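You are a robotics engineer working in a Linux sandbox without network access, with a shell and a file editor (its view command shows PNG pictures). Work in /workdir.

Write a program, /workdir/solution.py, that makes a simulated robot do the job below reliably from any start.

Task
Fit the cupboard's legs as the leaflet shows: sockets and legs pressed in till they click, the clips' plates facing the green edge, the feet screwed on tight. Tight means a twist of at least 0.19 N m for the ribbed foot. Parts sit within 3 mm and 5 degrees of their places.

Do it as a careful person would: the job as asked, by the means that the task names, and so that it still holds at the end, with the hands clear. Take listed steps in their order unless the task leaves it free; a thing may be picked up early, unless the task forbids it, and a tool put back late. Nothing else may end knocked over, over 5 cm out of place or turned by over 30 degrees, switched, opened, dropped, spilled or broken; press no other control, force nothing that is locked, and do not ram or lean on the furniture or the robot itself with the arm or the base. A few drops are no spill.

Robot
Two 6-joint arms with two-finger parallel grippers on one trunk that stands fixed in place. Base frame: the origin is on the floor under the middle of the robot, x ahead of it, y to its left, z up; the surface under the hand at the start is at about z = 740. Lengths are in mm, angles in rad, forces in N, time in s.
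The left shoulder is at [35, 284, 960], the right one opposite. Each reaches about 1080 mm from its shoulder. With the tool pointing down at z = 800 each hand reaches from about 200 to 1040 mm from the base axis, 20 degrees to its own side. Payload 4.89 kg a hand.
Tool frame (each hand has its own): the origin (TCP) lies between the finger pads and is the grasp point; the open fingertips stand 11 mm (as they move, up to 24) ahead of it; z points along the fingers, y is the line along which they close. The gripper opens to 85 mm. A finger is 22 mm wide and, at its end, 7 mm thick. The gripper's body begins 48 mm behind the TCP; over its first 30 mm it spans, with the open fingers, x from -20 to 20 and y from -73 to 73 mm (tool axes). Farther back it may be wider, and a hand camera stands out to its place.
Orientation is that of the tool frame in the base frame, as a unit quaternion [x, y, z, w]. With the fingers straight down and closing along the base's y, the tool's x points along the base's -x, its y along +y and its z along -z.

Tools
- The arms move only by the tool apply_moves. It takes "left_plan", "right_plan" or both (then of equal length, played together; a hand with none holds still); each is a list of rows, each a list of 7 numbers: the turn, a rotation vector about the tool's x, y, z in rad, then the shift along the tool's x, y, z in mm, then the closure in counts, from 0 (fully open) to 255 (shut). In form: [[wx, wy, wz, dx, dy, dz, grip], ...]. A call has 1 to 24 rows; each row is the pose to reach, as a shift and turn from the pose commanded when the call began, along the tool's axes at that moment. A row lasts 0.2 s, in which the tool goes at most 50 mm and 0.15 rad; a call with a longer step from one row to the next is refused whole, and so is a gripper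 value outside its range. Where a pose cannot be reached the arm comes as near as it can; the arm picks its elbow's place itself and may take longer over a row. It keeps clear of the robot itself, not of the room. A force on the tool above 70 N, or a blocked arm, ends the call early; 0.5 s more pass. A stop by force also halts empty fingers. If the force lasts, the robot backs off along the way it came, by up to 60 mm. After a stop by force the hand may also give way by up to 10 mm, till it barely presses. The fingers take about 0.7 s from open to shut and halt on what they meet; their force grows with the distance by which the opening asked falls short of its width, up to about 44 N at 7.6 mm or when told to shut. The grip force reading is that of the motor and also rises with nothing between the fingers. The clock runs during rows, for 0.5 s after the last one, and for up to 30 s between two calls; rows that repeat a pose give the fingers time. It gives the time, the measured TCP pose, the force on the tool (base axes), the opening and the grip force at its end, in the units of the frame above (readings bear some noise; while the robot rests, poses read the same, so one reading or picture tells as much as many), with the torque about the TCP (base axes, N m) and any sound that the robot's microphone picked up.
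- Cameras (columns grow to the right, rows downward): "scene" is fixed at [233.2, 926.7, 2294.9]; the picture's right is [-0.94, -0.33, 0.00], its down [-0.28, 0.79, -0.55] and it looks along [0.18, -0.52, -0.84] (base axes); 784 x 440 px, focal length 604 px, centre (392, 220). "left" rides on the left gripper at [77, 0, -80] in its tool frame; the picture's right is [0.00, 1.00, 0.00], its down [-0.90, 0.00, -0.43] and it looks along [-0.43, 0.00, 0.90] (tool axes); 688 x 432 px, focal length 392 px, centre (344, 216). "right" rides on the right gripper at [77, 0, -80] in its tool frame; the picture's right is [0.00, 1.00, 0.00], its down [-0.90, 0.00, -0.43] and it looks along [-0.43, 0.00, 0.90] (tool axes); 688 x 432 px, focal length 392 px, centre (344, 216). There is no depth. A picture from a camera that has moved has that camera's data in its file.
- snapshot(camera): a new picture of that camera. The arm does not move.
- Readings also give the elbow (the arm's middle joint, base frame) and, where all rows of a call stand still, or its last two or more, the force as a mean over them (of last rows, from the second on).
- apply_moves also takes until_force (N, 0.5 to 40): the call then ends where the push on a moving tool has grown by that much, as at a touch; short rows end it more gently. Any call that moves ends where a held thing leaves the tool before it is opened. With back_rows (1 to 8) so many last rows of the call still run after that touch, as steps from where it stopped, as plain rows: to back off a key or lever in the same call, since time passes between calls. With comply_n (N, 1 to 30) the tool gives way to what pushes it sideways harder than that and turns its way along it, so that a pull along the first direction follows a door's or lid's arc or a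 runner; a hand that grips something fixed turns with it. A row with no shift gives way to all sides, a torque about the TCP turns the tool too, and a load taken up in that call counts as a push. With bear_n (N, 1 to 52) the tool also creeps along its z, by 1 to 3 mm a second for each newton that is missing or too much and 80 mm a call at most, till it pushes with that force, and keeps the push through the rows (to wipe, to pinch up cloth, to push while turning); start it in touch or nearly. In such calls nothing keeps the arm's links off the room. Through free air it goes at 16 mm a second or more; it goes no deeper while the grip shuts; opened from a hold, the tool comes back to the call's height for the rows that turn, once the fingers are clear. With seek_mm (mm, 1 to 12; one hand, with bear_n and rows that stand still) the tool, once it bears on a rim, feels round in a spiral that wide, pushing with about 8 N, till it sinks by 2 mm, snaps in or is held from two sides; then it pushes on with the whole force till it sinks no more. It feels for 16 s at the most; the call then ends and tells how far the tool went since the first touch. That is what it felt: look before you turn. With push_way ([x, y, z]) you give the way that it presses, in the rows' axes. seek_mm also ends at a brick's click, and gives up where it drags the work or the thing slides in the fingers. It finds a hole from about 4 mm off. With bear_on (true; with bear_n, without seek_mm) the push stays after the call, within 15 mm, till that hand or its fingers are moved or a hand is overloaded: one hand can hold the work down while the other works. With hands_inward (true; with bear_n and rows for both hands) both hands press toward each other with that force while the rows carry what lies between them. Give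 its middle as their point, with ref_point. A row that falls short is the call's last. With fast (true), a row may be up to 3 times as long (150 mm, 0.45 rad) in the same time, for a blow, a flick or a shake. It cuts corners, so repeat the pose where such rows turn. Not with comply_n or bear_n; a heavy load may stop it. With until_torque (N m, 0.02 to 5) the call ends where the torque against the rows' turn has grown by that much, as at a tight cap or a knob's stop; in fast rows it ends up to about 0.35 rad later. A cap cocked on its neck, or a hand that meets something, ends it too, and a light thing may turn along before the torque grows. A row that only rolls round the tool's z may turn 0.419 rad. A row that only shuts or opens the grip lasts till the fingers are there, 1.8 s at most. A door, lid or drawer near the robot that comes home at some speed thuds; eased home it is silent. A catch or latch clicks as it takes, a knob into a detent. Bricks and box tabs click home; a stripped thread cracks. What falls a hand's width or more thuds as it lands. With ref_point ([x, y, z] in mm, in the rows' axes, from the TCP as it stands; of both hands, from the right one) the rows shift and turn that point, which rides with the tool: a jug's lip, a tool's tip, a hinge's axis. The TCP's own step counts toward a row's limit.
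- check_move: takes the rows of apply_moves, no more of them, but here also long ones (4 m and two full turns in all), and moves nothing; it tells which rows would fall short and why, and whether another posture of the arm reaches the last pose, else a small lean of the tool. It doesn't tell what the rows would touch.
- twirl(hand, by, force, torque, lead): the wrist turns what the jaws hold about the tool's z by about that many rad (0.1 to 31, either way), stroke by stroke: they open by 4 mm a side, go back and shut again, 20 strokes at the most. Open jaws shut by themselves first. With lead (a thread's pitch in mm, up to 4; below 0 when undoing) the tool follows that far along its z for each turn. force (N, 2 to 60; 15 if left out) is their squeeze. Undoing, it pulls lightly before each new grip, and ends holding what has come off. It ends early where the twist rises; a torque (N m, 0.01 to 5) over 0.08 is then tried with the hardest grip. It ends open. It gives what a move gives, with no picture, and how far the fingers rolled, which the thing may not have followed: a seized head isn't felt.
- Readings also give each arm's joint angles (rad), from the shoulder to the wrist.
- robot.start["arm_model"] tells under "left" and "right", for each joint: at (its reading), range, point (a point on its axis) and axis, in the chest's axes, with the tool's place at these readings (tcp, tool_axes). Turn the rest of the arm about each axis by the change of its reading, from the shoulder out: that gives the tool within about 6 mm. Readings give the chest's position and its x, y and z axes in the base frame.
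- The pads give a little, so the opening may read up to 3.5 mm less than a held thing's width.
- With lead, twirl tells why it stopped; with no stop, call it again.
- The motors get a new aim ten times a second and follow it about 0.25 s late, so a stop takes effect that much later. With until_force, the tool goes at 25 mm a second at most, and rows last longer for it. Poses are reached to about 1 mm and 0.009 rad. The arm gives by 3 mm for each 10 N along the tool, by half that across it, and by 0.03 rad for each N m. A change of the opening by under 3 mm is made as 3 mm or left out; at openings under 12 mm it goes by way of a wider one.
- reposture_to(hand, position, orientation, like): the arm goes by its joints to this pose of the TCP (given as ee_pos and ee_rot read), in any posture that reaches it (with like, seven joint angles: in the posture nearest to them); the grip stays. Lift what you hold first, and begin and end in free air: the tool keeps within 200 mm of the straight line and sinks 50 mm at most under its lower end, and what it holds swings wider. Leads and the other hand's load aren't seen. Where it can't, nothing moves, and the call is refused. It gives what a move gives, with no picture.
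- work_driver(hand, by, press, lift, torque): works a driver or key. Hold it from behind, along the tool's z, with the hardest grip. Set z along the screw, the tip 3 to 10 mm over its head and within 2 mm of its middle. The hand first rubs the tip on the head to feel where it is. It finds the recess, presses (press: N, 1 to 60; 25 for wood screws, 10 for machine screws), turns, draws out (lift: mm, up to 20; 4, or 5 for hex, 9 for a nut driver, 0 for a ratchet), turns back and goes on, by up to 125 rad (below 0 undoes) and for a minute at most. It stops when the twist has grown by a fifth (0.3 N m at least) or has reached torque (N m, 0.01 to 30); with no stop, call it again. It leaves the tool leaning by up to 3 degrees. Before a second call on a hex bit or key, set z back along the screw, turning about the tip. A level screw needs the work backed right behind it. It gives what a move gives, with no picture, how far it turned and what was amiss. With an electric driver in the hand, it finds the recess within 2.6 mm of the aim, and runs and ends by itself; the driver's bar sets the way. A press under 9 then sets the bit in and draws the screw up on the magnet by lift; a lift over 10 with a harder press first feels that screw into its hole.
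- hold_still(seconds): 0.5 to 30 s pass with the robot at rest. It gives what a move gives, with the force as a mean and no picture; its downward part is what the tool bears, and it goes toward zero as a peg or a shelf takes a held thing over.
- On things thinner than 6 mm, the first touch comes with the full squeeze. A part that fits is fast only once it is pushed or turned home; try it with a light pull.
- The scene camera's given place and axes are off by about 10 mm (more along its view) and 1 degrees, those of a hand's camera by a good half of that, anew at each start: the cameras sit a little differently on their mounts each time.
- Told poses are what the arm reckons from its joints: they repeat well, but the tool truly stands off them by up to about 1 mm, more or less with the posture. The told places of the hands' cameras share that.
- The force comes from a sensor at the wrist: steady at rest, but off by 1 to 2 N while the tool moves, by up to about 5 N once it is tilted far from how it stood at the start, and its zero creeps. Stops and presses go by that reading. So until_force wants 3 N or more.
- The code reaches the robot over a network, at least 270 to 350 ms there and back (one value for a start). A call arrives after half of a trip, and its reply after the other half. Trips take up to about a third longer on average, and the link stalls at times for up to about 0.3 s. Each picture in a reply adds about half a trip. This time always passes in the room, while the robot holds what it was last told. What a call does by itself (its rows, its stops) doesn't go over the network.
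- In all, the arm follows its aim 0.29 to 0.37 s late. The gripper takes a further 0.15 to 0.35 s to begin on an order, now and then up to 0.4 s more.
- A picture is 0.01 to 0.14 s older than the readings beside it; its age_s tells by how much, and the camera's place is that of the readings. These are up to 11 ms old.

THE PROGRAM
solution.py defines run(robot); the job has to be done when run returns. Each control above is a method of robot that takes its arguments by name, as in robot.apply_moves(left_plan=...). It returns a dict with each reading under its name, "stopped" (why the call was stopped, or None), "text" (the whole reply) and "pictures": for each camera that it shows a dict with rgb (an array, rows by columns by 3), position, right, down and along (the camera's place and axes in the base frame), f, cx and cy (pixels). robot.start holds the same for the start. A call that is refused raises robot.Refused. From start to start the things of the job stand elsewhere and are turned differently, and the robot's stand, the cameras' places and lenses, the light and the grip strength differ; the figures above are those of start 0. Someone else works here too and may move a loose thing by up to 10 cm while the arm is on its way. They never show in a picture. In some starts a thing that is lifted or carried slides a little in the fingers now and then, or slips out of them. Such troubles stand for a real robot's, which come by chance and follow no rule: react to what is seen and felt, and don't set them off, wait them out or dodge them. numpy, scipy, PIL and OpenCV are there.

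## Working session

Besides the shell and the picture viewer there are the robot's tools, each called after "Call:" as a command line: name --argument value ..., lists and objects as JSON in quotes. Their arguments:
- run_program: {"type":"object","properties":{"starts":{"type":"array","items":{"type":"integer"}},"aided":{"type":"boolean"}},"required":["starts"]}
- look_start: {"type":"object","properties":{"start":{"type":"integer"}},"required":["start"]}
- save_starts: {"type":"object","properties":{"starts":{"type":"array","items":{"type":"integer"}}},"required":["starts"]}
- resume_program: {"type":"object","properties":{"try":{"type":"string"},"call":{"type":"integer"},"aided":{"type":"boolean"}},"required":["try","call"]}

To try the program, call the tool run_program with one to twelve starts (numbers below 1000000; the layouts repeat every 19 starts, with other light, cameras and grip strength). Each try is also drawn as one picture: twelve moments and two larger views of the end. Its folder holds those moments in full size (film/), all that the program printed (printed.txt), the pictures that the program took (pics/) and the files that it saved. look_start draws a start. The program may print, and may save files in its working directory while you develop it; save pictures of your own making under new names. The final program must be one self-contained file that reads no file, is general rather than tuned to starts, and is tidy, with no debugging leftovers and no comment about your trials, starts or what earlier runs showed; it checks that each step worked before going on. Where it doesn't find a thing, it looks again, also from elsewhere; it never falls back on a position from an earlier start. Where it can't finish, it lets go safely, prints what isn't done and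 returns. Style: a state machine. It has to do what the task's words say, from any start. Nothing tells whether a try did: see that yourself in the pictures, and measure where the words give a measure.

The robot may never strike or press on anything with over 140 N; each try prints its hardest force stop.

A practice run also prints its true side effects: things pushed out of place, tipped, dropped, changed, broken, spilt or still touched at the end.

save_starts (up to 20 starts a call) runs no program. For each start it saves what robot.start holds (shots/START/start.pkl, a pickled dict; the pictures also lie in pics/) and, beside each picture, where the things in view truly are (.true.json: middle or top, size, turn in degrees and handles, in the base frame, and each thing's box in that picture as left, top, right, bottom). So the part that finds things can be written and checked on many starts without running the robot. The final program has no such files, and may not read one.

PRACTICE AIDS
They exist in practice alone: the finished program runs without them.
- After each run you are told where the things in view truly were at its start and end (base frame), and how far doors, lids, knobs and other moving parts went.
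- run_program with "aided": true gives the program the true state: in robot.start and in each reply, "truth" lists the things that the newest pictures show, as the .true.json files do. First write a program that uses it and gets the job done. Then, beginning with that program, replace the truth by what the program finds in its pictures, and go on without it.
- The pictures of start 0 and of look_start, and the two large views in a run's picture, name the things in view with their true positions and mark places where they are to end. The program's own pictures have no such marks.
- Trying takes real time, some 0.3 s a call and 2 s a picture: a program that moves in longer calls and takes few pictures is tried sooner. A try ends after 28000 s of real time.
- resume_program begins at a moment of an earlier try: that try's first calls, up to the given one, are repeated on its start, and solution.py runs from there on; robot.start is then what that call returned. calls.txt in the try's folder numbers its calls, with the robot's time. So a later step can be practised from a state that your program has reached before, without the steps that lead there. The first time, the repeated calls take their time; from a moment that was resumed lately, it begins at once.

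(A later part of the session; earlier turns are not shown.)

```bash
cd /workdir; cat src/10_geometry.py src/20_vision.py
```

```text
"""Fit a cupboard's legs in the leaflet's order: sockets, legs, plinth clips, feet.

The hand cameras are calibrated on the holes in the cupboard's base. Parts are found by colour
and measured by fitting their edges. A state machine then fetches, fits and checks them one by
one. Lengths are in mm, angles in rad, forces in N.
"""
import copy
import itertools
import re
from dataclasses import dataclass
from enum import Enum, auto

import cv2
import numpy as np
from scipy.optimize import least_squares
from scipy.spatial.transform import Rotation

EX, EY, EZ = np.eye(3)
SIGNS = list(itertools.product((-1, 1), repeat=2))


# ------------------------------------------------------------------------------------ geometry

def rot(vector):
    return Rotation.from_rotvec(vector).as_matrix()


def rotvec(matrix):
    return Rotation.from_matrix(matrix).as_rotvec()


def unit(v):
    return v / np.maximum(np.linalg.norm(v, axis=-1, keepdims=True), 1e-9)


def heading(v):
    return np.arctan2(v[1], v[0])


def wrap(angle, period=2 * np.pi):
    return (angle + period / 2) % period - period / 2


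def tilt(turn):
    """How far a turn takes z from the vertical."""
    return np.arccos(np.clip(turn[2, 2], -1, 1))


def apart(a, b):
    """Distance of two points as seen from above."""
    return float(np.hypot(a[0] - b[0], a[1] - b[1]))


class Pose:
    """A rigid placement; calling it carries points from its own frame to the outer one."""

    def __init__(self, R=np.eye(3), p=(0, 0, 0)):
        self.R, self.p = np.asarray(R, float), np.array(p, float)

    def __matmul__(self, other):
        return Pose(self.R @ other.R, self(other.p))

    def __call__(self, points):
        return np.asarray(points, float) @ self.R.T + self.p

    def inv(self):
        return Pose(self.R.T, -self.R.T @ self.p)

    def moved(self, shift=(0, 0, 0), turn=(0, 0, 0)):
        return Pose(rot(turn) @ self.R, self.p + shift)

    def raised(self, height):
        return Pose(self.R, self.p + EZ * height)

    @property
    def axis(self):
        return self.R[:, 2]

    @property
    def yaw(self):
        return heading(self.R[:, 0])


def flat(x, y, z, yaw=0.0):
    return Pose(rot(EZ * yaw), (x, y, z))


def spins(count):
    """Evenly spaced turns about z."""
    return [Pose(rot(EZ * 2 * np.pi * k / count)) for k in range(count)]


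def tool_axes(yaw, pitch=0.0):
    """Fingers down with a level closing line; a positive pitch lowers the camera's side."""
    return rot(EZ * yaw) @ rot(-EY * pitch) @ np.diag([-1.0, 1.0, -1.0])


class Shape:
    """A union of tubes along z (x, y, radius, bore, z0, z1) and boxes (low, high corner).

    Rings (x, y, radius, z) are circles that show on its surface.
    """

    def __init__(self, tubes=(), boxes=(), rings=()):
        self.tubes, self.rings = list(tubes), list(rings)
        self.boxes = [np.sort(np.array(box, float), axis=0) for box in boxes]
        around = np.linspace(0, 2 * np.pi, 20, endpoint=False)
        self.hulls = [np.array([(x + r * np.cos(a), y + r * np.sin(a), z) for a in around for z in (z0, z1)])
                      for x, y, r, _, z0, z1 in self.tubes]
        self.hulls += [np.array(list(itertools.product(*box.T))) for box in self.boxes]
        self.points = np.vstack(self.hulls)
        self.skin = self.edges(EX * 1e3, spacing=8)[0]
        self.middle = (self.points.min(0) + self.points.max(0)) / 2
        self.size = np.linalg.norm(self.points - self.middle, axis=1).max()

    def plus(self, other, at):
        x, y, z = at
        return Shape(self.tubes + [(a + x, b + y, r, bore, z0 + z, z1 + z) for a, b, r, bore, z0, z1 in other.tubes],
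                     self.boxes + [box + at for box in other.boxes],
                     self.rings + [(a + x, b + y, r, c + z) for a, b, r, c in other.rings])

    def distance(self, points):
        """Signed distance of points from the outside of the shape."""
        beyond = [np.stack([np.hypot(points[..., 0] - x, points[..., 1] - y) - r,
                            np.maximum(z0 - points[..., 2], points[..., 2] - z1)], -1)
                  for x, y, r, _, z0, z1 in self.tubes]
        beyond += [np.maximum(low - points, points - high) for low, high in self.boxes]
        return np.min([np.linalg.norm(np.maximum(d, 0), axis=-1) + np.minimum(d.max(-1), 0) for d in beyond], axis=0)

    def hides(self, points, eye, grown=-0.25):
        """Which points the shape, grown by so much, hides from the eye."""
        ray = eye - points
        ray[np.abs(ray) < 1e-9] = 1e-9
        hidden = np.zeros(len(points), bool)

        def within(x, y, r):
            off = points[:, :2] - (x, y)
            a, b = (ray[:, :2] ** 2).sum(1), (off * ray[:, :2]).sum(1)
            root = np.sqrt(np.maximum(b * b - a * ((off * off).sum(1) - r * r), 0))
            return (-b - root) / a, (-b + root) / a

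        for x, y, r, bore, z0, z1 in self.tubes:
            enter, leave = within(x, y, r + grown)
            ends = (np.array([[z0 - grown], [z1 + grown]]) - points[:, 2]) / ray[:, 2]
            enter, leave = np.maximum(enter, ends.min(0)).clip(0), np.minimum(leave, ends.max(0)).clip(None, 1)
            hit = enter < leave
            if bore:
                first, last = within(x, y, bore - grown)
                hit &= (enter < first) | (leave > last)
            hidden |= hit
        for low, high in self.boxes:
            a, b = (low - grown - points) / ray, (high + grown - points) / ray
            hidden |= np.minimum(a, b).max(1).clip(0) < np.maximum(a, b).min(1).clip(None, 1)
        return hidden

    def edges(self, eye, spacing=2.5):
        """Points on the edges and outlines as seen from the eye, with their tangents."""
        points, tangents = [], []

        def circle(x, y, r, z):
            a = np.linspace(0, 2 * np.pi, max(20, int(2 * np.pi * r / spacing)), endpoint=False)
            points.append(np.c_[x + r * np.cos(a), y + r * np.sin(a), np.full(len(a), z)])
            tangents.append(np.c_[-np.sin(a), np.cos(a), 0 * a])

        def line(start, way):
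            n = int(np.linalg.norm(way) / spacing)
            points.append(start + np.arange(1, n)[:, None] / max(n, 1) * way)
            tangents.append(np.tile(unit(way), (max(n - 1, 0), 1)))

        for x, y, r, bore, z0, z1 in self.tubes:
            for radius, z in itertools.product((r, bore) if bore else (r,), (z0, z1)):
                circle(x, y, radius, z)
            spread = np.arccos(min(1, r / max(apart(eye, (x, y)), 1e-6)))
            for a in heading(eye[:2] - (x, y)) + np.array([-spread, spread]):
                line(np.array([x + r * np.cos(a), y + r * np.sin(a), z0]), EZ * (z1 - z0))
        for ring in self.rings:
            circle(*ring)
        for box, k, i, j in itertools.product(self.boxes, range(3), (0, 1), (0, 1)):
            start = box[np.roll((0, i, j), k), range(3)]
            line(start, np.eye(3)[k] * (box[1, k] - box[0, k]))
        return np.vstack(points), np.vstack(tangents)


# -------------------------------------------------------------------------- the things at hand

TABLE_Z = 740.0
BOARD_THICKNESS = 18.0

# The board's frame lies on its upper face amid the holes, with the green edge toward -y.
CORNERS = [np.array([130.0 * sx, 80.0 * sy, 0]) for sy in (1, -1) for sx in (-1, 1)]
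PEGS = [np.array([19.0 * sx, 19.0 * sy, 0]) for sx, sy in SIGNS]
HOLES = np.array([corner + peg for corner in CORNERS for peg in PEGS])
BOARD = Shape(boxes=[((-182, -140, -18), (182, 130, 0)), ((-182, -151.6, -18), (182, -140, 0))],
              rings=[(x, y, 4.55, 0) for x, y, _ in HOLES])

# The leaflet's frame lies in the middle of its lower edge, with y up its leaning face.
LEAFLET = Shape(boxes=[((-210, 0, -3), (210, 325, 0))])
LEAFLET_LEAN = rot(EX * 0.955)

# Each part's frame is as it is fitted: z up its axis from the face that it sits on.
SOCKET = Shape(tubes=[(0, 0, 21.3, 17.4, 4.2, 27.7)] + [(x, y, 3.9, 0, -10.5, 0.6) for x, y, _ in PEGS],
               boxes=[((-27.8, -27.8, 0.6), (27.8, 27.8, 4.2))])
LEG = Shape(tubes=[(0, 0, 16.9, 0, 0, 80.2), (0, 0, 15.2, 0, 80.2, 107.5), (0, 0, 13, 0, 107.5, 110)])
CLIP = Shape(tubes=[(0, 0, 20.9, 17.5, 0.4, 20)],
             boxes=[((-23.7, -33.9, 0.4), (23.7, -30, 20)), ((-8, -30, 0.4), (8, -19, 20))])
FOOT = Shape(tubes=[(0, 0, 20.1, 0, 0.6, 36.1), (0, 0, 27.9, 0, 36.1, 45)], rings=[(0, 0, 15.9, 46.2), (0, 0, 22, 46.2)])
SHAPES = {"socket": SOCKET, "leg": LEG, "clip": CLIP, "foot": FOOT}

# The other poses in which a part looks the same.
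TWINS = {"socket": spins(4), "leg": spins(2), "foot": spins(2), "clip": [Pose(), Pose(rot(EY * np.pi), 20.4 * EZ)]}


def tipped(degrees):
    return rot(EY * np.radians(degrees))


# The ways in which a part can lie on a level surface, its usual one first.
RESTS = {"socket": [tipped(0), tipped(105.5), tipped(180)],
         "leg": [tipped(90), tipped(0)],
         "clip": [tipped(0), tipped(90) @ rot(-EZ * 0.091), rot(EX * np.pi / 2)],
         "foot": [tipped(0), tipped(77.6), tipped(180)]}

MOUNT = Pose(np.array([[0, -0.9026, -0.4304], [1, 0, 0], [0, -0.4304, 0.9026]]) / np.hypot(0.9026, 0.4304) ** (0, 1, 1),
             (76.7, 0, -80.1))


def fingertip(gap):
    """How far the fingertips stand ahead of the tool's origin at this opening."""
    return np.sqrt(57.15 ** 2 - (gap / 2 - 5.1) ** 2) - 32.2


def finger_shape(gap):
    """The fingers and their links in the tool's frame, as far as the hand's camera sees them."""
    y, tip = gap / 2, fingertip(gap)
    return Shape(boxes=[((-x, side * y0, z0), (x, side * y1, z1)) for side in (-1, 1) for x, y0, y1, z0, z1 in (
        (11, y, y + 7, tip - 39, tip), (8, y + 7, y + 14, tip - 39, tip - 12),
        (18, y, y + 12, tip - 56, tip - 42), (14, y + 6, y + 22, tip - 60, tip - 41))])


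def hand_balls(gap):
    """Balls (x, y, z, radius) that fill the hand with its camera, in the tool's frame."""
    y, tip = gap / 2, fingertip(gap)
    finger = [(x, y + 3.5, tip - 4, 4) for x in (-7, 7)] + [(x, y + 6, tip - z, 7) for x in (-5, 5) for z in (15, 27)]
    finger += [(x, y + 12, tip - 44, 13) for x in (-6, 6)] + [(0, y / 2 + 34, -48, 19), (0, 54, -75, 20), (0, 14, -71, 22)]
    finger += [(x, 8, -52, 7) for x in (-17, 17)]
    balls = [(x, side * y, z, r) for x, y, z, r in finger for side in (-1, 1)]
    balls += [(0, 0, z, r) for z, r in ((-120, 41), (-150, 42), (-185, 42), (-220, 45), (-255, 48))]
    return np.array(balls + [(81, 0, -96, 22), (55, 0, -113, 12), (-41, 0, -99, 24)], float)


@dataclass(eq=False)
class Part:
    kind: str
    pose: Pose
    score: float = 0.0          # how well the picture bore it out
    detail: float = 0.0         # that picture's pixels per mm

    def __post_init__(self):
        if self.kind == "clip" and self.pose.axis[2] < 0:
            self.pose = self.pose @ TWINS["clip"][1]

    @property
    def shape(self):
        return SHAPES[self.kind]

    @property
    def middle(self):
        return self.pose(self.shape.middle)

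    @property
    def fallen(self):
        return abs(tilt(self.pose.R) - tilt(RESTS[self.kind][0])) > 0.12

    @property
    def next_rest(self):
        """How it is best put down: in its usual way, or on its side if that is too far to turn it in one go."""
        usual, sideways = RESTS[self.kind][:2]
        return sideways if tilt(self.pose.R) - tilt(usual) > 2.1 else usual

    @property
    def merit(self):
        return self.score + 0.2 * self.detail

# -------------------------------------------------------------------------------------- vision

def disc(radius):
    return cv2.getStructuringElement(cv2.MORPH_ELLIPSE, (2 * int(radius) + 1,) * 2)


def paint(canvas, outlines, value=1):
    """Fill the convex hull of each set of picture points."""
    for uv in outlines:
        hull = cv2.convexHull(np.round(uv * 16).astype(np.int32))
        cv2.fillConvexPoly(canvas, hull, value, shift=4)
    return canvas


def told_camera(picture):
    """The camera's pose as the robot tells it."""
    return Pose(rot(rotvec(np.stack([picture["right"], picture["down"], picture["along"]], axis=1))), picture["position"])


class View:
    """A picture from a hand's camera, with the tool's pose, the camera's mount on it and the fingers' opening."""

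    def __init__(self, picture, tool, mount, gap):
        self.tool, self.mount = tool, mount
        self.fingers = finger_shape(gap)
        self.rgb = np.asarray(picture["rgb"])[..., :3]
        self.smooth = cv2.GaussianBlur(self.rgb.astype(np.float32), (0, 0), 0.8)
        self.focal, self.centre = picture["f"], np.array([picture["cx"], picture["cy"]]) - 0.5
        self.extent = np.array(self.rgb.shape[1::-1])

    @property
    def camera(self):
        return self.tool @ self.mount

    def project(self, points):
        q = self.camera.inv()(points)
        return q[..., :2] / np.maximum(q[..., 2:], 5) * self.focal + self.centre

    def on_level(self, uv, z):
        """Where the rays through picture points meet the level z."""
        uv, camera = np.atleast_2d(uv), self.camera
        rays = np.c_[(uv - self.centre) / self.focal, np.ones(len(uv))] @ camera.R.T
        return camera.p + rays * (z - camera.p[2]) / np.minimum(rays[:, 2:], -0.05)

    def pixels_per_mm(self, point):
        return self.focal / max(self.camera.inv()(point)[2], 5)

    def contains(self, uv, margin=0):
        return ((uv >= margin) & (uv <= self.extent - 1 - margin)).all(-1)

    def outlines(self, shape, pose):
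        """Picture points around each convex piece of a shape, cut off just in front of the camera."""
        for hull in shape.hulls:
            points = pose(hull)
            depth = self.camera.inv()(points)[:, 2] - 20
            ahead = depth > 0
            if ahead.any():
                share = (depth[ahead, None] / (depth[ahead, None] - depth[~ahead]))[..., None]
                cuts = points[ahead, None] * (1 - share) + points[~ahead] * share
                yield self.project(np.vstack([points[ahead], cuts.reshape(-1, 3)]))

    def mask(self, shape, pose, grown=0):
        canvas = paint(np.zeros(self.rgb.shape[:2], np.uint8), self.outlines(shape, pose))
        return cv2.dilate(canvas, disc(grown)) > 0

    def sample(self, image, uv):
        uv = uv.astype(np.float32)
        return cv2.remap(image, uv[..., 0], uv[..., 1], cv2.INTER_CUBIC, borderMode=cv2.BORDER_REPLICATE)

    def colours(self, board=None, leaflet=None):
        """Masks of the colours that matter, judged against the colour of the wooden table."""
        image = self.smooth + 8
        unseen = self.mask(self.fingers, self.tool, 10 if board is None else 4)
        on_board, on_leaflet = (self.mask(shape, pose, 4) if pose else np.zeros_like(unseen)
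                                for shape, pose in ((BOARD, board), (LEAFLET, leaflet)))
        pixels = image[::3, ::3][~(unseen | on_board | on_leaflet)[::3, ::3]]
        pixels = pixels[(pixels[:, 0] > 70) & (pixels[:, 0] > pixels[:, 1])]
        if len(pixels) < 300:
< truncated lines 362-479 >
...:
    """The (x, y, yaw) at which weighted points of a sheet best meet each view's evidence, and its merit."""
    def merit(places):
        total = np.zeros(len(places))
        for first in range(0, len(places), 4000):
            x, y, yaw = places[first:first + 4000].T[..., None]
            world = np.stack([x + points[:, 0] * np.cos(yaw) - points[:, 1] * np.sin(yaw),
                              y + points[:, 0] * np.sin(yaw) + points[:, 1] * np.cos(yaw), points[:, 2] + 0 * x], -1)
            for view, image in zip(views, evidence):
                uv = view.project(world).astype(np.float32)
                total[first:first + 4000] += cv2.remap(image, uv[..., 0], uv[..., 1], cv2.INTER_NEAREST) @ weights
        return total / np.abs(weights).sum() / len(views)

    places = candidates
    for step in (8, 4, 2, 0):
        merits = merit(places)
        best = places[merits.argmax()]
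        places = best + np.array(list(itertools.product(range(-3, 4), repeat=3))) * (step, step, step / 300)
    return best, merits.max()


def signed(mask, unseen):
    return cv2.GaussianBlur(np.where(unseen, 0, np.where(mask, 1, -1)).astype(np.float32), (0, 0), 4)


def border(x0, x1, y0, y1, z=0.0):
    """Points around a rectangle."""
    along = np.linspace(0, 1, 6, endpoint=False)[:, None]
    corners = np.array([(x0, y0, z), (x1, y0, z), (x1, y1, z), (x0, y1, z)])
    return np.vstack([a + along * (b - a) for a, b in zip(corners, np.roll(corners, -1, 0))])


def grid(*axes):
    return np.stack(np.meshgrid(*axes, indexing="ij"), -1).reshape(-1, len(axes))


def find_board(views, z):
    """The board's rough pose from its white face and its green edge, or None."""
    masks = [view.colours() for view in views]
    inside = np.vstack([border(-170, 170, -123, 123, z), border(-80, 80, -60, 60, z)[::2]])
    outside = border(-196, 196, -149, 149, z)
    weights = np.r_[np.ones(len(inside)), -np.ones(len(outside))]
    candidates = grid(np.arange(420, 900, 15), np.arange(-330, 331, 15), np.radians(np.arange(0, 180, 6)))
    evidence = [signed(mask["paper"], mask["unseen"]) for mask in masks]
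    (x, y, yaw), merit = place_sheet(views, evidence, np.vstack([inside, outside]), weights, candidates)
    poses = [flat(x, y, z, yaw + turn) @ Pose(p=5 * EY) for turn in (0, np.pi)]
    margin = Shape(boxes=[((-170, -165, 0), (170, -125, 0))])
    green = [sum((mask["green"] & view.mask(margin, pose)).sum() for view, mask in zip(views, masks)) for pose in poses]
    return poses[np.argmax(green)] if merit > 0.3 and max(green) > 3 * min(green) + 200 else None


def find_leaflet(views, board):
    """The pose of the leaflet that leans behind the work, or None."""
    evidence = []
    for view in views:
        masks = view.colours(board)
        paper = masks["paper"] & ~view.mask(BOARD, board, 8)
        evidence.append(signed(cv2.morphologyEx(paper.astype(np.uint8), cv2.MORPH_CLOSE, disc(12)) > 0, masks["unseen"]))
    inside = np.vstack([border(-196, 196, 14, 311), border(-150, 150, 50, 200)])
    outside = border(-226, 226, -16, 345)
    weights = np.r_[np.ones(len(inside)), np.full(len(outside), -1.5)]
    table = board.p[2] - BOARD_THICKNESS
    points = Pose(LEAFLET_LEAN, EZ * table)(np.vstack([inside, outside]))
    candidates = grid(np.arange(board.p[0] + 120, 1200, 20), np.arange(-500, 501, 20), np.radians(np.arange(-138, -41, 6)))
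    (x, y, yaw), merit = place_sheet(views, evidence, points, weights, candidates)
    return flat(x, y, table, yaw) @ Pose(LEAFLET_LEAN) if merit > 0.15 else None


def pair_holes(view, spots, holes, slack, gate):
    """Which holes show as which spots. The pattern may be shifted, turned and scaled as far as slack (0 to 1) allows."""
    if not len(spots):
        return np.zeros(0, int), spots
    middle = holes.mean(0)
    seen, pattern = ((points - middle) @ (1, 1j, 0) for points in (view.on_level(spots, holes[0, 2]), holes))
    best, most = None, -1
    for turn, scale in grid(*[np.linspace(-0.1, 0.1, 11) * slack if slack else [0]] * 2):
        errors = seen - pattern[:, None] * np.exp(scale + 1j * turn)
        gaps = np.abs(errors - np.r_[0, errors[np.abs(errors) < 40 * slack]][:, None, None])
        merits = (gate - gaps.min(2)).clip(0).sum(1)
        if merits.max() > most:
            best, most = gaps[merits.argmax()], merits.max()
    index = np.flatnonzero(best.min(1) < gate)
    return index, spots[best.argmin(1)[index]]


def calibrate_camera(views, board):
    """The camera's pose on the hand and the board's pose from the holes in several views, or None."""
    spots, told = [view.holes() for view in views], views[0].mount

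    def apply(state):
        for view in views:
            view.mount = told @ Pose(rot(state[3:6]), state[:3])
        return board.moved(state[6:9], EZ * state[9])

    def errors(state):
        holes = apply(state)(HOLES)
        return np.concatenate([(view.project(holes[index]) - seen).ravel() for view, (index, seen) in zip(views, pairs)])

    state = np.zeros(10)
    likely = np.array([30, 30, 30, 0.05, 0.05, 0.05, 100, 100, 1, 1])
    for slack, gate in ((1, 8), (0.3, 5), (0, 2), (0, 1.2)):
        holes = apply(state)(HOLES)
        pairs = [pair_holes(view, seen, holes, slack, gate) for view, seen in zip(views, spots)]
        if sum(len(index) >= 7 for index, _ in pairs) < 4:
            return None
        state = least_squares(lambda s: np.r_[errors(s), s / likely], state, loss="soft_l1", f_scale=0.5, x_scale=likely).x
    if np.sqrt(np.mean(errors(state) ** 2)) > 0.7:
        return None
    return views[0].mount, apply(state)


def surface_under(points, board):
    """The height of the board or the table under points."""
    return board.p[2] - BOARD_THICKNESS * (BOARD.distance(board.inv()(points) * (1, 1, 0)) > 0.01)


def resting(kind, turn, middle, surface):
    """The pose of a part that is turned so and touches the level surface, with its middle above a given point."""
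    shape = SHAPES[kind]
    return Pose(turn, (*(middle - turn @ shape.middle)[:2], surface + 0.4 - (shape.points @ turn[2]).min()))


def level_turns(kind, rest):
    """The turns in which a part that rests so looks different."""
    span = 360 if abs(rest[2, 2]) < 0.99 or kind == "clip" else 90 if kind == "socket" else 1
    return [rot(EZ * yaw) @ rest for yaw in np.radians(np.arange(0, span, 10))]


def all_turns(kind):
    """Turns that show a part from every side."""
    own = np.radians(np.arange(0, {"socket": 90, "clip": 360}.get(kind, 1), 15))
    return [yaw.R @ tipped(degrees) @ rot(EZ * spin) for degrees in range(0, 91 if kind in ("clip", "leg") else 181, 15)
            for yaw in spins(max(1, round(24 * np.sin(np.radians(degrees))))) for spin in own]


def fit_part(view, kind, guess, leeway, frame=np.eye(3), search=3.0, blockers=()):
    """Fit a part's edges. The turns of a leg's thread look alike, so several starts along it are tried."""
    shape = SHAPES[kind]
    starts = [(0, search)] + [(slide, 0) for slide in (range(-10, 11) if kind == "leg" else [0])]
    fits = [fit_edges(view, shape, guess @ Pose(p=EZ * slide), leeway, frame, wide, blockers) for slide, wide in starts]
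    best = max(fits, key=lambda fit: fit.score)
    return fit_edges(view, shape, best.pose, leeway, frame, 0, blockers)


def fit_held(view, kind, held):
    """Fit a part in the fingers. It may have slid; it has swung only if the picture says so clearly."""
    guess = view.tool @ held
    across = unit(np.cross(view.tool.R[:, 1], guess.axis))
    frame = np.stack([across, np.cross(guess.axis, across), guess.axis], 1)
    slid = fit_part(view, kind, guess, (1, 1, 2, 0.008, 0.002, 0.02), frame, search=5)
    swung = fit_part(view, kind, guess, (3, 1, 3, 0.008, 0.04, 0.02), frame, search=5)
    return swung if swung.score > slid.score + 0.1 else slid


class Finder:
    """Finds the loose parts in one view: blobs of their colours, then outlines, then edges."""

    def __init__(self, view, bench, may_lean=None):
        """may_lean names a kind of part that may also lie at an odd angle."""
        self.view, self.bench, self.may_lean = view, bench, may_lean
        self.board, self.known = bench.board, bench.built()
        self.masks = view.colours(bench.board, bench.leaflet)
        self.unseen = self.masks["unseen"].copy()
        for shape, pose in self.known:
            self.unseen |= view.mask(shape, pose, 3)

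    def parts(self):
        found = []
        for colour, kinds in (("orange", ["clip"]), ("grey", ["socket", "foot", "leg"])):
            for part in self.explain((self.masks[colour] & ~self.unseen).astype(np.uint8), kinds):
                if all(apart(part.middle, other.middle) > 25 for other in found):
                    found.append(part)
        return found

    def is_gone(self, part):
        """Whether the picture shows the part's place, and little of its colour there."""
        seen = self.view.mask(part.shape, part.pose) & ~self.unseen
        sight = self.view.visible_edges(part.shape, part.pose, self.known)[3]
        colour = self.masks["orange" if part.kind == "clip" else "grey"]
        return sight > 0.6 and seen.any() and colour[seen].mean() < 0.35

    def explain(self, blobs, kinds):
        """Take the thickest blob that is left, again and again, and see which part it is."""
        view, table = self.view, self.bench.table
        filled = np.zeros_like(blobs)
        closed = cv2.morphologyEx(blobs, cv2.MORPH_CLOSE, disc(2))
        for contour in cv2.findContours(closed, cv2.RETR_LIST, cv2.CHAIN_APPROX_SIMPLE)[0]:
            if cv2.contourArea(contour) < (70 * view.pixels_per_mm(view.on_level(contour[0], table)[0])) ** 2:
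                cv2.drawContours(filled, [contour], 0, 1, -1)
        filled |= blobs
        thickness = cv2.distanceTransform(np.pad(filled, 1), cv2.DIST_L2, 3)[1:-1, 1:-1]
        for _ in range(80):
            _, radius, _, seed = cv2.minMaxLoc(thickness)
            if radius < 5:
                return
            place = view.on_level(seed, table + 25)[0]
            part = None
            if 9 < radius / view.pixels_per_mm(place) < 42 and self.bench.may_lie_at(place):
                part = self.identify(filled, kinds, place)
            cv2.circle(thickness, seed, int(1.6 * radius), 0, -1)
            if part:
                thickness[view.mask(part.shape, part.pose, 4)] = 0
                yield part

    def identify(self, filled, kinds, place):
        """The part near a place that best explains the blob there, or None."""
        view = self.view
        surface = surface_under(place, self.board)
        scale = 0.6 / view.pixels_per_mm(place)
        window = np.c_[np.eye(2) * scale, 70 - scale * view.project(place)]
        evidence = np.where(self.unseen, 0, np.where(filled, 1, -1)).astype(np.float32)
        evidence = cv2.warpAffine(cv2.blur(evidence, (max(1, round(1 / scale)),) * 2), window, (141, 141))

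        def guesses(kind, turns, count):
            parts = [self.match(evidence, window, kind, resting(kind, turn, place, surface)) for turn in turns]
            return sorted(parts, key=lambda part: -part.score)[:count]

        def level(rests):
            return [guess for kind in kinds for rest in RESTS[kind][rests]
                    for guess in guesses(kind, level_turns(kind, rest), 1 if kind == "leg" else 5)]

        def improve(best, candidates, least, leaning=False):
            """Less likely ways of lying must fit clearly better."""
            least = max(least, best[0].score + 0.1)
            for guess in candidates:
                if guess.score > max(0.45, least - 1):
                    part, sight = self.measure(guess, leaning)
                    if part.score > least:
                        best, least = (part, sight), part.score
            return best

        candidates = level(slice(1))
        best = improve((Part(kinds[0], Pose()), 0), candidates, 1.15)
        if best[0].score < 1.62:
            fallen = level(slice(1, None))
            best = improve(best, fallen, 1.35)
            if self.may_lean in kinds and best[0].score < 1.55 and max(guess.score for guess in candidates + fallen) > 0.55:
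                best = improve(best, guesses(self.may_lean, all_turns(self.may_lean), 12), 1.35, leaning=True)
        return best[0] if best[1] > 0.8 else None

    def match(self, evidence, window, kind, pose):
        """Slide a part's outline over the evidence; gives it where it matches best."""
        view = self.view
        outlines = [uv @ window[:, :2] + window[:, 2] - 22 for uv in view.outlines(SHAPES[kind], pose)]
        inside = paint(np.zeros((97, 97), np.uint8), outlines)
        rim = cv2.dilate(inside, disc(4)) - inside
        template = (0.6 * inside / max(inside.sum(), 1) - 0.4 * rim / max(rim.sum(), 1)).astype(np.float32)
        _, merit, _, at = cv2.minMaxLoc(cv2.matchTemplate(evidence, template, cv2.TM_CCORR))
        middle = pose(SHAPES[kind].middle)
        shifted = view.on_level(view.project(middle) + (np.array(at) - 22) / window[0, 0], middle[2])[0]
        return Part(kind, pose.moved(shifted - middle), merit)

    def measure(self, guess, leaning):
        """Fit a guess to the edges; gives the part, with no score if the picture belies it, and its share in sight."""
        kind, shape, pose = guess.kind, guess.shape, guess.pose
        if kind == "leg":
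            pose = max(pose, pose @ Pose(rot(EX * np.pi), 2 * shape.middle), key=self.roughness)
        if leaning:
            pose = self.grounded(shape, fit_edges(self.view, shape, pose, (10, 10, 10, 0.15, 0.15, 0.15), blockers=self.known).pose)
        leeway = (10, 10, 2, 0.1, 0.1, 0.1) if leaning else (10, 10, 0.3, 0.001, 0.001, 0.2)
        fit = fit_part(self.view, kind, pose, leeway, blockers=self.known)
        shade = np.median(self.masks["shade"][self.view.mask(shape, fit.pose)]) if fit.score else 0
        belied = fit.score < 0.4 or kind == "leg" and shade < 0.35 or kind in ("socket", "foot") and shade > 0.8
        return Part(kind, fit.pose, 0 if belied else guess.score + fit.score, self.view.pixels_per_mm(guess.middle)), fit.sight

    def grounded(self, shape, pose):
        """Slide a pose along the line of sight till it touches the table or the board."""
        points, middle = pose(shape.points), pose(shape.middle)
        drop = (points[:, 2] - surface_under(points, self.board)).min()
        return pose.moved(self.view.on_level(self.view.project(middle), middle[2] - drop)[0] - middle)

    def roughness(self, leg):
        """How rough a leg looks where its thread should be."""
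        toward = heading(leg.inv()(self.view.camera.p))
        z, angle = np.meshgrid(np.arange(76, 102, 0.5), toward + np.linspace(-0.7, 0.7, 7))
        uv = self.view.project(leg(np.stack([16 * np.cos(angle), 16 * np.sin(angle), z], -1)))
        shade = np.log(self.view.sample(self.view.smooth, uv).mean(2).clip(5))
        return np.median(np.abs(np.diff(shade, axis=1)).mean(1))
```

```bash
cd /workdir; sed -n 76,200p src/20_vision.py
```

```text
                                for shape, pose in ((BOARD, board), (LEAFLET, leaflet)))
        pixels = image[::3, ::3][~(unseen | on_board | on_leaflet)[::3, ::3]]
        pixels = pixels[(pixels[:, 0] > 70) & (pixels[:, 0] > pixels[:, 1])]
        if len(pixels) < 300:
            wood = np.percentile(image[~unseen], 70, axis=0) * (0.8, 0.65, 0.46)
        else:
            warmth = (pixels[:, 0] + pixels[:, 1]) / pixels[:, 2]
            wood = np.median(pixels[warmth >= np.percentile(warmth, 40)], axis=0)
        r, g, b = np.moveaxis(image / wood, 2, 0)
        blue = np.log(b / r)
        green = (np.log(g / r) > 0.17) & (np.log(b / g) < 0.16) & (g > 0.4)

        # On the board and the leaflet, a part must be bluer or far darker than the board: shadows and print are not.
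        white = on_board & ~unseen & (g > 1.12)
        unclipped = white & (self.smooth.max(2) < 245)
        hue = blue - (np.median(blue[unclipped]) if unclipped.sum() > 1000 else 0.43)
        shade = g / (np.median(g[white]) if white.sum() > 1000 else 1.4)
        grey = np.where(on_board | on_leaflet, (hue > 0.04) & (shade < 0.9) | (shade < 0.4),
                        (blue > 0.3) & (g < 1.12) | (r + g < 0.62))
        grey = cv2.morphologyEx((grey & ~green).astype(np.uint8), cv2.MORPH_OPEN, disc(3)) > 0
        return {"unseen": unseen, "green": green, "paper": (blue > 0.2) & (g > 1.12),
                "orange": (np.log(r / g) > 0.15) & (r > 0.3), "grey": grey, "shade": g}

    def holes(self):
        """Picture points of the middles of dark round spots on a bright ground."""
        grey = self.rgb.astype(np.float32).mean(2)
        ground = cv2.morphologyEx(cv2.GaussianBlur(grey, (0, 0), 1.5), cv2.MORPH_CLOSE, np.ones((31, 31)))
        depth = 1 - grey / np.maximum(ground, 1)
        count, labels, stats, _ = cv2.connectedComponentsWithStats(((depth > 0.4) & (ground > 110)).astype(np.uint8))
        found = []
        for k in range(1, count):
            x, y, w, h, area = stats[k]
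            if 12 < area < 900 and area > 0.62 * w * h and self.contains(np.array([[x, y], [x + w, y + h]]), 3).all():
                box = np.s_[y - 2:y + h + 2, x - 2:x + w + 2]
                weight = ((depth[box] - 0.2) / 0.4).clip(0, 1) * cv2.dilate((labels[box] == k).astype(np.uint8), disc(1))
                found.append((np.mgrid[box][::-1] * weight).sum((1, 2)) / weight.sum())
        return np.array(found).reshape(-1, 2)

    def visible_edges(self, shape, pose, blockers=(), around=None):
        """Edge samples in sight: their places, picture points, picture normals and the share in sight."""
        eye = pose.inv()(self.camera.p)
        points, tangents = shape.edges(eye)
        if around is not None:
            keep = np.linalg.norm(pose(points) - around[0], axis=1) < around[1]
            points, tangents = points[keep], tangents[keep]
        keep = ~shape.hides(points, eye)
        points, tangents = pose(points[keep]), tangents[keep] @ pose.R.T
        uv = self.project(points)
        along = self.project(points + 0.1 * tangents) - uv
        keep = self.contains(uv, 4) & (np.linalg.norm(along, axis=1) > 1e-3)
        for other, place in [(self.fingers, self.tool), *blockers]:
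            keep &= ~other.hides(place.inv()(points), place.inv()(self.camera.p), grown=1.2)
        return points[keep], uv[keep], unit(along[keep, ::-1] * (1, -1)), keep.mean() if len(keep) else 0.0

    def contrast_across(self, uv, normals, reach):
        """Offsets along each normal, and the colour change and the contrast found there."""
        steps = np.arange(-reach - 1, reach + 1.1, 0.5)
        profile = self.sample(self.smooth, uv[:, None] + steps[:, None] * normals[:, None])
        change = np.linalg.norm(profile[:, 2:] - profile[:, :-2], axis=2)
        return steps[1:-1], change, change / (profile[:, 1:-1].mean(2).clip(0) + 25)

    def nearest_edges(self, uv, normals, reach):
        """For each point, the offset of the likeliest edge along its normal, and that edge's contrast."""
        steps, change, contrast = self.contrast_across(uv, normals, reach)
        peak = (change[:, 1:-1] >= change[:, 2:]) & (change[:, 1:-1] >= change[:, :-2])
        merit = peak * contrast[:, 1:-1].clip(0, 0.4) * np.exp(-(steps[1:-1] / reach) ** 2)
        i, k = np.arange(len(uv)), merit.argmax(1) + 1
        a, b, c = change[i, k - 1], change[i, k], change[i, k + 1]
        offset = steps[k] + 0.25 * ((a - c) / np.minimum(a - 2 * b + c, -1e-6)).clip(-1, 1)
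        return offset, np.where(merit.max(1) > 0, contrast[i, k], 0)

    def best_shift(self, uv, normals, reach):
        """Offsets along the normals of the picture shift that lays most points on edges."""
        steps, _, contrast = self.contrast_across(uv, normals, reach + 1)
        grid = np.mgrid[-reach:reach + 1, -reach:reach + 1].reshape(2, -1).T
        grid = grid[np.hypot(*grid.T) <= reach]
        index = np.round((grid @ normals.T - steps[0]) * 2).astype(int)
        merit = np.tanh(contrast / 0.3)[np.arange(len(uv)), index].mean(1) * (1 - 0.08 * (grid ** 2).sum(1) / reach ** 2)
        return normals @ grid[merit.argmax()]


@dataclass
class Fit:
    pose: Pose
    score: float = 0.0      # share of the edges in sight that the picture bears out
    sight: float = 0.0      # share of the edges that are in sight


def fit_edges(view, shape, guess, leeway, frame=np.eye(3), search=0.0, blockers=(), around=None):
    """Move a shape from its guessed pose till its edges lie on those in the picture.

    leeway gives the likely error in the three shifts and three turns along the axes of frame;
    search is how many mm away from the guess to look for the shape as a whole.
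    """
    basis = np.kron(np.eye(2), frame) * leeway
    pivot = guess(shape.middle) if around is None else around[0]
    shift_reach = int(min(search * view.pixels_per_mm(pivot), 45))
    state, pose = np.zeros(6), guess
    for reach in ([None] if shift_reach > 1 else []) + [4, 3, 2, 1.5, 1.5]:
        points, uv, normals, sight = view.visible_edges(shape, pose, blockers, around)
        if len(points) < 15:
            return Fit(guess)
        if reach is None:
            offset, weight = view.best_shift(uv, normals, shift_reach), np.ones(len(uv))
        else:
            offset, contrast = view.nearest_edges(uv, normals, reach)
            weight = ((contrast - 0.04) / 0.2).clip(0, 1)
        q = view.camera.inv()(points)
        pull = np.c_[normals, -(normals * q[:, :2]).sum(1) / q[:, 2]] * view.focal / q[:, 2:] @ view.camera.R.T
        jacobian = np.c_[pull, np.cross(points - pivot, pull)] @ basis
        step = np.zeros(6)
        for _ in range(4):
            trust = weight / (1 + ((offset - jacobian @ step) / (0.3 * (reach or 1e3))) ** 2)
            weighted = jacobian.T * trust * min(1, 200 / len(points))
            step = np.linalg.solve(weighted @ jacobian + np.eye(6), weighted @ offset - state)
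        state += step
        shift, turn = np.split(basis @ state, 2)
        pose = Pose(rot(turn), pivot + shift) @ Pose(p=-pivot) @ guess
    return Fit(pose, float(np.mean((np.abs(offset - jacobian @ step) < 1.1) * (weight > 0.15))), sight)


def place_sheet(views, evidence, points, weights, candidates):
    """The (x, y, yaw) at which weighted points of a sheet best meet each view's evidence, and its merit."""
    def merit(places):
        total = np.zeros(len(places))
```

```bash
cd /workdir; cat src/30_arm.py src/40_bench.py
```

```text
# ---------------------------------------------------------------------------------------- arms

OPEN = 85.0
ROW_SHIFT, CARRY_SHIFT, ROW_TURN = 40.0, 22.0, 0.14
ROLL_LIMIT = 2.96
CLEARANCE = 18.0    # kept from everything on the way
FAR = 40.0          # distances over this don't matter


class Setback(Exception):
    """A step did not go as it should."""


def line(start, goal, spin=0.0, shift=ROW_SHIFT):
    """Poses along a straight move, without its start; spin is how far it turns about the vertical."""
    rest = rotvec(rot(-EZ * spin) @ goal.R @ start.R.T)
    turn = np.hypot(np.linalg.norm(rest[:2]), spin + rest[2])
    count = int(max(np.linalg.norm(goal.p - start.p) / shift, turn / ROW_TURN)) + 1
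    return [Pose(rot(EZ * spin * s) @ rot(rest * s) @ start.R, start.p + s * (goal.p - start.p))
            for s in np.arange(1, count + 1) / count]


class Arm:
    """One arm: its reach, its moves and its camera."""

    def __init__(self, robot, side):
        self.robot, self.side = robot, side
        self.sign = 1 if side == "left" else -1
        model = robot.start["arm_model"][side]
        chest = Pose(np.array(robot.start["chest axes"]).T, robot.start["chest position"])
        point, axis = chest(model["point"]), np.array(model["axis"]) @ chest.R.T
        tcp, along = chest(model["tcp"]), chest.R @ model["tool_axes"][2]
        self.base = np.array([*point[0, :2], point[1, 2]])
        self.flange = (tcp - point[5]) @ along
        wrist = tcp - self.flange * along
        self.offset = (wrist - self.base) @ axis[1]
        self.knuckle = np.linalg.norm(wrist - point[5])
        self.upper, self.fore = (np.linalg.norm(np.cross(point[b] - point[a], axis[1])) for a, b in ((1, 3), (3, 4)))
        self.opening = OPEN
        self.reading = robot.start
        self.aim = self.pose
        told = self.pose.inv() @ told_camera(robot.start["pictures"][side])
        self.mount = self.told_mount = MOUNT @ Pose(p=EZ * MOUNT.inv()(told.p)[2])
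        self.level = None           # the height of the board's face as this arm reckons it
        self.clicked = False
        self.rest_pose = Pose(tool_axes(self.sign * 0.4), (450, self.sign * 570, 1080))
        self.hub = Pose(tool_axes(-self.sign * 0.3), (560, self.sign * 150, 1020))

    @property
    def pose(self):
        return Pose(Rotation.from_quat(self.reading[self.side + "_ee_rot"]).as_matrix(), self.reading[self.side + "_ee_pos"])

    @property
    def gap(self):
        return self.reading[self.side + "_finger_gap"]

    @property
    def force(self):
        return np.array(self.reading[self.side + "_ft_force"])

    @property
    def twist(self):
        return self.reading[self.side + "_ft_torque"][2]

    def posture(self, poses):
        """For tool poses: the reach to spare, the wrist's roll and balls that fill the wrist and forearm."""
        R, p = np.array([pose.R for pose in poses]), np.array([pose.p for pose in poses])
        wrist = p - self.flange * R[:, :, 2]
        d = wrist - self.base
        azimuth = heading(d.T) - np.arcsin(self.offset / np.hypot(d[:, 0], d[:, 1]).clip(abs(self.offset)))
        out = np.c_[np.cos(azimuth), np.sin(azimuth), 0 * azimuth]
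        across = np.cross(EZ, out)
        link = unit(np.cross(R[:, :, 2], across))
        joint = wrist - self.knuckle * link - self.offset * across
        span = np.linalg.norm(joint - self.base, axis=1)
        spare = np.minimum(self.upper + self.fore - span, ((joint - self.base) * out).sum(1) - 200)
        roll = np.arctan2((np.cross(link, R[:, :, 0]) * R[:, :, 2]).sum(1), -(link * R[:, :, 0]).sum(1))
        chord = unit(joint - self.base)
        bend = np.arccos(((span ** 2 + self.fore ** 2 - self.upper ** 2) / (2 * span * self.fore)).clip(-1, 1))[:, None]
        forearm = np.sin(bend) * np.cross(chord, across) - np.cos(bend) * chord
        centres = [wrist - k * link for k in (55, 105)] + [joint + k * self.offset * across for k in (-0.15, 0.25, 0.6)]
        centres += [joint + k * forearm for k in (60, 120, 180, 240)]
        return spare, roll, np.concatenate([np.stack(centres, 1), np.full((len(p), len(centres), 1), 48)], 2)

    def reaches(self, poses):
        """Whether the arm can follow these poses one after the other."""
        spare, roll, _ = self.posture(poses)
        return spare.min() > 10 and np.abs(roll).max() < ROLL_LIMIT and (np.abs(np.diff(roll)) < 2).all()

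    def call(self, control, **arguments):
        try:
            self.reading = getattr(self.robot, control)(**arguments)
        except self.robot.Refused as refusal:
            raise Setback(f"the robot refused a move ({refusal})") from refusal
        self.clicked |= bool(re.search(r"heard:.*(snap|click)", self.reading["text"]))
        return self.reading

    def play(self, poses, opening=None, **options):
        """Send the poses as one call's rows; gives why the call was stopped, if it was."""
        self.opening = self.opening if opening is None else opening
        grip = float(np.clip(round(255 * (1 - self.opening / OPEN)), 0, 255))
        steps = [self.aim.inv() @ pose for pose in poses]
        rows = [[*rotvec(step.R).tolist(), *step.p.tolist(), grip] for step in steps]
        stopped = self.call("apply_moves", **{self.side + "_plan": rows}, **options)["stopped"]
        self.aim = self.pose if stopped else poses[-1]
        return stopped

    def follow(self, poses, opening=None):
        """Go through free air along the poses."""
        for first in range(0, len(poses), 24):
            stopped = self.play(poses[first:first + 24], opening)
            miss = self.aim.inv() @ self.pose
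            if stopped or np.linalg.norm(miss.p) > 4 or np.linalg.norm(rotvec(miss.R)) > 0.025:
                self.aim = self.pose
                raise Setback(f"the {self.side} arm did not get where it was sent ({stopped or 'it fell short'})")

    def shift(self, goal):
        self.follow(line(self.aim, goal))

    def draw_back(self, goal):
        """Leave a contact, which has bent the arm off its aim and whose end may stop the move."""
        for _ in range(2):
            stopped = self.play(line(self.aim, goal, shift=20))
            self.aim = self.pose
            if not stopped:
                return
        raise Setback(f"the {self.side} arm can't draw back ({stopped})")

    def lift(self, height):
        self.draw_back(self.aim.raised(height))

    def feel(self, goal, force):
        """Go slowly toward the goal till something is touched; gives whether it was."""
        step = max(3, np.linalg.norm(goal.p - self.aim.p) / 23)
        return bool(self.play(line(self.aim, goal, shift=step), until_force=force))

    def set_fingers(self, opening):
        if opening != self.opening or abs(self.gap - opening) > 3:
            self.play([self.aim], opening)

    def twirl(self, by, lead):
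        """Turn what stands between the fingers, lightly; gives whether the twist rose."""
        reading = self.call("twirl", hand=self.side, by=by, lead=lead, force=15, torque=0.07)
        self.aim, self.opening = self.pose, self.gap
        return bool(reading["stopped"])

    def roll_to(self, goal):
        """Turn about the vertical, the way round that the wrist allows."""
        now, then = self.posture([self.aim, goal])[1]
        self.follow(line(self.aim, goal, then - now))

    def look(self):
        """Take a picture; its camera pose also tells best where the tool stands."""
        picture = self.robot.snapshot(camera=self.side)["pictures"][self.side]
        view = View(picture, told_camera(picture) @ self.told_mount.inv(), self.mount, self.gap)
        miss = self.aim.inv() @ view.tool
        self.aim = self.aim @ Pose(rot(0.5 * rotvec(miss.R)), 0.5 * miss.p)
        return view

    def viewpoint(self, target, distance, yaw, pitch):
        """The tool pose that has the target in the middle of the picture."""
        axes = tool_axes(yaw, pitch)
        return Pose(axes, target - axes @ self.mount(EZ * distance))


def placed(balls, poses):
    """Balls given in the tool's frame, at each of the tool's poses."""
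    R, p = np.array([pose.R for pose in poses]), np.array([pose.p for pose in poses])
    centres = balls[:, :3] @ R.transpose(0, 2, 1) + p[:, None]
    return np.concatenate([centres, np.broadcast_to(balls[:, 3:], (*centres.shape[:2], 1))], 2)


def distance_to(shape, pose, balls):
    """For each row of balls, its least distance from a shape, as far as it is under FAR."""
    near = np.linalg.norm(balls[..., :3] - pose(shape.middle), axis=-1) - balls[..., 3] < shape.size + FAR
    distance = np.full(near.shape, FAR)
    if near.any():
        distance[near] = shape.distance(pose.inv()(balls[near, :3])) - balls[near, 3]
    return distance.min(-1)


class Space:
    """What stands in the arms' way, and routes around it."""

    def __init__(self, things, floor):
        self.things, self.floor = things, floor

    def gaps(self, arm, poses, opening, load=None):
        """For each pose, how far the arm and its load are from the table, the other arm's side and each thing."""
        own = hand_balls(opening)
        if load is not None:
            own = np.vstack([own, np.c_[load, np.zeros(len(load))]])
        balls = np.concatenate([placed(own, poses), arm.posture(poses)[2]], 1)
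        sides = [balls[..., 2] - self.floor, arm.sign * balls[..., 1] + 400]
        return np.array([(side - balls[..., 3]).min(1) for side in sides]
                        + [distance_to(shape, pose, balls) for shape, pose in self.things]).T.clip(None, FAR)

    def cost(self, arm, poses, openings, least=1.2):
        """How awkward each pose is for the arm; infinite where it can't be taken."""
        spare, roll, _ = arm.posture(poses)
        able = np.flatnonzero((spare > 14) & (np.abs(roll) < ROLL_LIMIT - 0.06))
        cost = np.full(len(poses), np.inf)
        if len(able):
            gaps = np.min([self.gaps(arm, [poses[k] for k in able], opening) for opening in openings], axis=0)
            crowding = ((1 - gaps / 20).clip(0) ** 2).sum(1)
            strain = (1 - spare[able] / 70).clip(0) ** 2 + 0.3 * (roll[able] / np.pi) ** 4
            cost[able] = np.where(gaps.min(1) > least, 2 * crowding + strain, np.inf)
        return cost

    def route(self, arm, goal, load=None):
        """Poses that take the tool up, across and down to the goal clear of everything, or None."""
        ends = (arm.aim, goal)
        margins = np.minimum(self.gaps(arm, ends, arm.gap, load) - 1, CLEARANCE)
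        turn = wrap(heading(goal.R[:, 1]) - heading(arm.aim.R[:, 1]))

        def clear(margin, *move):
            return (self.gaps(arm, line(*move, shift=15), arm.gap, load) >= margin).all()

        def tops(end, margin, height):
            """Poses at that height above one end, also drawn in toward the shoulder, that have a free way to it."""
            homeward = unit((arm.base - end.p) * (1, 1, 0))
            poses = [Pose(end.R, (*(end.p + back * homeward)[:2], height)) for back in range(0, 321, 80)]
            return [pose for pose in poses if arm.reaches(line(end, pose)) and clear(margin, end, pose)]

        for lift in (0, 25, 50, 80, 120, 170, 230):
            height = max(end.p[2] for end in ends) + lift
            for first, second in itertools.product(*(tops(end, margin, height) for end, margin in zip(ends, margins))):
                for spin in (turn, turn - np.copysign(2 * np.pi, turn)):
                    across = [first] + line(first, second, spin, ROW_SHIFT if load is None else CARRY_SHIFT)
                    if arm.reaches(across) and clear(CLEARANCE, first, second, spin):
                        low = across if load is None else self.lowered(arm, across, load)
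                        if clear(margins[0], arm.aim, low[0]) and clear(margins[1], goal, low[-1]):
                            across = low
                        return line(arm.aim, across[0]) + across[1:] + line(across[-1], goal)
        return None

    def lowered(self, arm, poses, load):
        """A level way for a load, brought down to just over what stands or may stand on the table."""
        space = Space(self.things, self.floor + 34)
        drops, sinking = np.zeros(len(poses)), np.ones(len(poses), bool)
        for drop in range(10, 200, 10):
            lower = [pose.raised(-drop) for pose in poses]
            sinking &= (space.gaps(arm, lower, arm.gap, load).min(1) > CLEARANCE + 4) & (arm.posture(lower)[0] > 10)
            drops[sinking] = drop
        steps = np.arange(len(poses))
        return [pose.raised(-(drops + 1.3 * CARRY_SHIFT * np.abs(steps - k)).min()) for k, pose in enumerate(poses)]

# ----------------------------------------------------------------------------------- the bench

@dataclass
class Grip:
    """A stretch of a part that the fingers can hold."""
    width: float
    pinch: tuple        # the point between the fingertips
    turns: int = 24     # at how many turns about the part's axis, counted from its y


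@dataclass
class Recipe:
    """How one kind of part is held and fitted. Heights are along its axis."""
    corners: tuple      # the corners that take one
    grips: tuple        # the usual grip, then those for a fallen part
    seat: float         # its height above the board when it is home
    entry: float        # how far above home it first meets its counterpart
    loose: float        # how far above home it stands when it is merely set in
    hover: float        # how far above home it is held for aiming
    turns: int          # at how many turns about its axis it may be set in
    push: float         # the force with which it is set in

    @property
    def caught(self):
        """From how far above home on it has missed its counterpart."""
        return self.loose + min(9, (self.entry - self.loose) / 2)


# In the leaflet's order.
RECIPES = {"socket": Recipe((0, 1, 2, 3), (Grip(42.8, (0, 0, 17)), Grip(55.6, (0, 0, 2.4), 4)),
                            seat=0, entry=11, loose=5, hover=50, turns=4, push=28),
           "leg": Recipe((0, 1, 2, 3), (Grip(34, (0, 0, 58)),),
                         seat=5, entry=23, loose=4, hover=45, turns=24, push=14),
           "clip": Recipe((2, 3), (Grip(42, (0, 0, 14)), Grip(54.8, (0, -6.5, 10.2), 2)),
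                          seat=28, entry=87.5, loose=0, hover=112, turns=1, push=9),
           "foot": Recipe((0, 1, 2, 3), (Grip(55.5, (0, 0, 40)), Grip(40.2, (0, 0, 14))),
                          seat=85.7, entry=30, loose=9, hover=70, turns=12, push=6)}


@dataclass(eq=False)
class Slot:
    """The place of one part on the board."""
    kind: str
    corner: np.ndarray
    filled: bool = False        # a part stands in it
    fast: bool = False          # that part has clicked or is screwed tight
    done: bool = False          # it was seen to sit right
    efforts: int = 0

    @property
    def home(self):
        return Pose(p=self.corner + EZ * RECIPES[self.kind].seat)

    def empty(self):
        self.filled, self.fast, self.done, self.efforts = False, False, False, 0


LEG_SHOULDER = 57.0     # how far above its home a clip can hang on the leg
BOARD_LEEWAY = (2, 2, 0.2, 0.0005, 0.0005, 0.004)


class Bench:
    """What is known of the board, of the parts on and around it, and of the leaflet."""

    def __init__(self):
        self.board = self.leaflet = None
        self.loose = []
        self.footprint = None       # outline of the part of the table that is known to bear things
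        self.failed_grasps = []     # tool poses
        self.slots = [Slot(kind, CORNERS[k]) for kind, recipe in RECIPES.items() for k in recipe.corners]

    @property
    def table(self):
        return self.board.p[2] - BOARD_THICKNESS

    def due(self):
        """The slots that are left of the leaflet's present step."""
        left = [slot for slot in self.slots if not slot.done]
        return [slot for slot in left if slot.kind == left[0].kind]

    def standing(self, slot):
        """The shape and the pose of the part in a slot."""
        return SHAPES[slot.kind], (self.board @ slot.home).raised(0 if slot.fast or slot.done else RECIPES[slot.kind].loose)

    def built(self, without=None):
        """The parts that stand in their slots."""
        return [self.standing(slot) for slot in self.slots if slot.filled and slot is not without]

    def space(self, without=None):
        things = [(LEAFLET, self.leaflet)] if self.leaflet else []
        if self.board is None:
            return Space(things, TABLE_Z + 60)
        things += [(BOARD, self.board)] + self.built(without) + [(part.shape, part.pose) for part in self.loose if part is not without]
        return Space(things, self.table)

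    def mark_footprint(self):
        """A table's top is convex, so it reaches at least around all that lies on it."""
        points = [*self.board(BOARD.points), *(part.middle for part in self.loose if part.score > 1.45 and not part.fallen)]
        self.footprint = cv2.convexHull(np.float32(points)[:, :2].copy())

    def inland(self, place):
        """How far a place lies inside the footprint."""
        return cv2.pointPolygonTest(self.footprint, (float(place[0]), float(place[1])), True)

    def may_lie_at(self, place):
        """Whether a place is on the table and not under the leaflet."""
        if self.leaflet:
            x, y, _ = flat(*self.leaflet.p, self.leaflet.yaw).inv()(place)
            if abs(x) < 215 and y > 5:
                return False
        return 280 < place[0] < 1150 and abs(place[1]) < 750

    def observe(self, view, may_lean=None):
        """Bring the list of loose parts up to date with a picture; gives those that it shows."""
        finder = Finder(view, self, may_lean)
        seen = []
        for part in finder.parts():
            same = [old for old in self.loose if apart(old.middle, part.middle) < 33]
            if all(part.merit > old.merit - 0.1 or finder.is_gone(old) for old in same):
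                self.loose = [old for old in self.loose if old not in same] + [part]
            seen.append(part)
        self.loose = [part for part in self.loose if part in seen or not finder.is_gone(part)]
        return seen

    def track_board(self, view, corner, blockers=()):
        """Fit the board afresh around one of its corners; gives whether it was found there."""
        shape, blockers = BOARD, [*blockers, *((part.shape, part.pose) for part in self.loose)]
        for slot in self.slots:
            if slot.filled and slot.done and slot.kind in ("socket", "leg"):
                shape = shape.plus(SHAPES[slot.kind], slot.home.p)
            elif slot.filled:
                blockers.append(self.standing(slot))
        for search, slack in ((2, 1), (12, 6)):
            fit = fit_edges(view, shape, self.board, np.multiply(BOARD_LEEWAY, (slack, slack, 1, 1, 1, slack)),
                            search=search, blockers=blockers, around=(self.board(corner), 170))
            if fit.score > 0.55:
                x, y, _ = fit.pose(corner) - rot(EZ * fit.pose.yaw) @ corner
                self.board = flat(x, y, self.board.p[2], fit.pose.yaw)
                return True
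        return False

    def measure_slot(self, view, slot):
        """The pose of a slot's part relative to its home, or None if the picture doesn't show it there."""
        home, blockers = self.board @ slot.home, self.built(without=slot)
        leeway = (0.7, 0.7, 4, 0.01, 0.01, 0.1 if slot.kind == "clip" else 0.01)
        near = [Pose(p=EZ * height) for height in np.arange(0, RECIPES[slot.kind].caught, 2)]
        far = []
        if slot.kind == "clip":
            near = [flat(0, 0, 0, turn) for turn in np.linspace(-0.4, 0.4, 9)]
            far = [turn.raised(height) for turn in spins(48) for height in (0, LEG_SHOULDER)]
        for starts, least in ((near, 0.65), (near + far, 0.4)):
            best = max((fit_edges(view, SHAPES[slot.kind], home @ start, leeway, blockers=blockers) for start in starts),
                       key=lambda fit: fit.score)
            if best.score > least:
                return home.inv() @ best.pose
        return None
```

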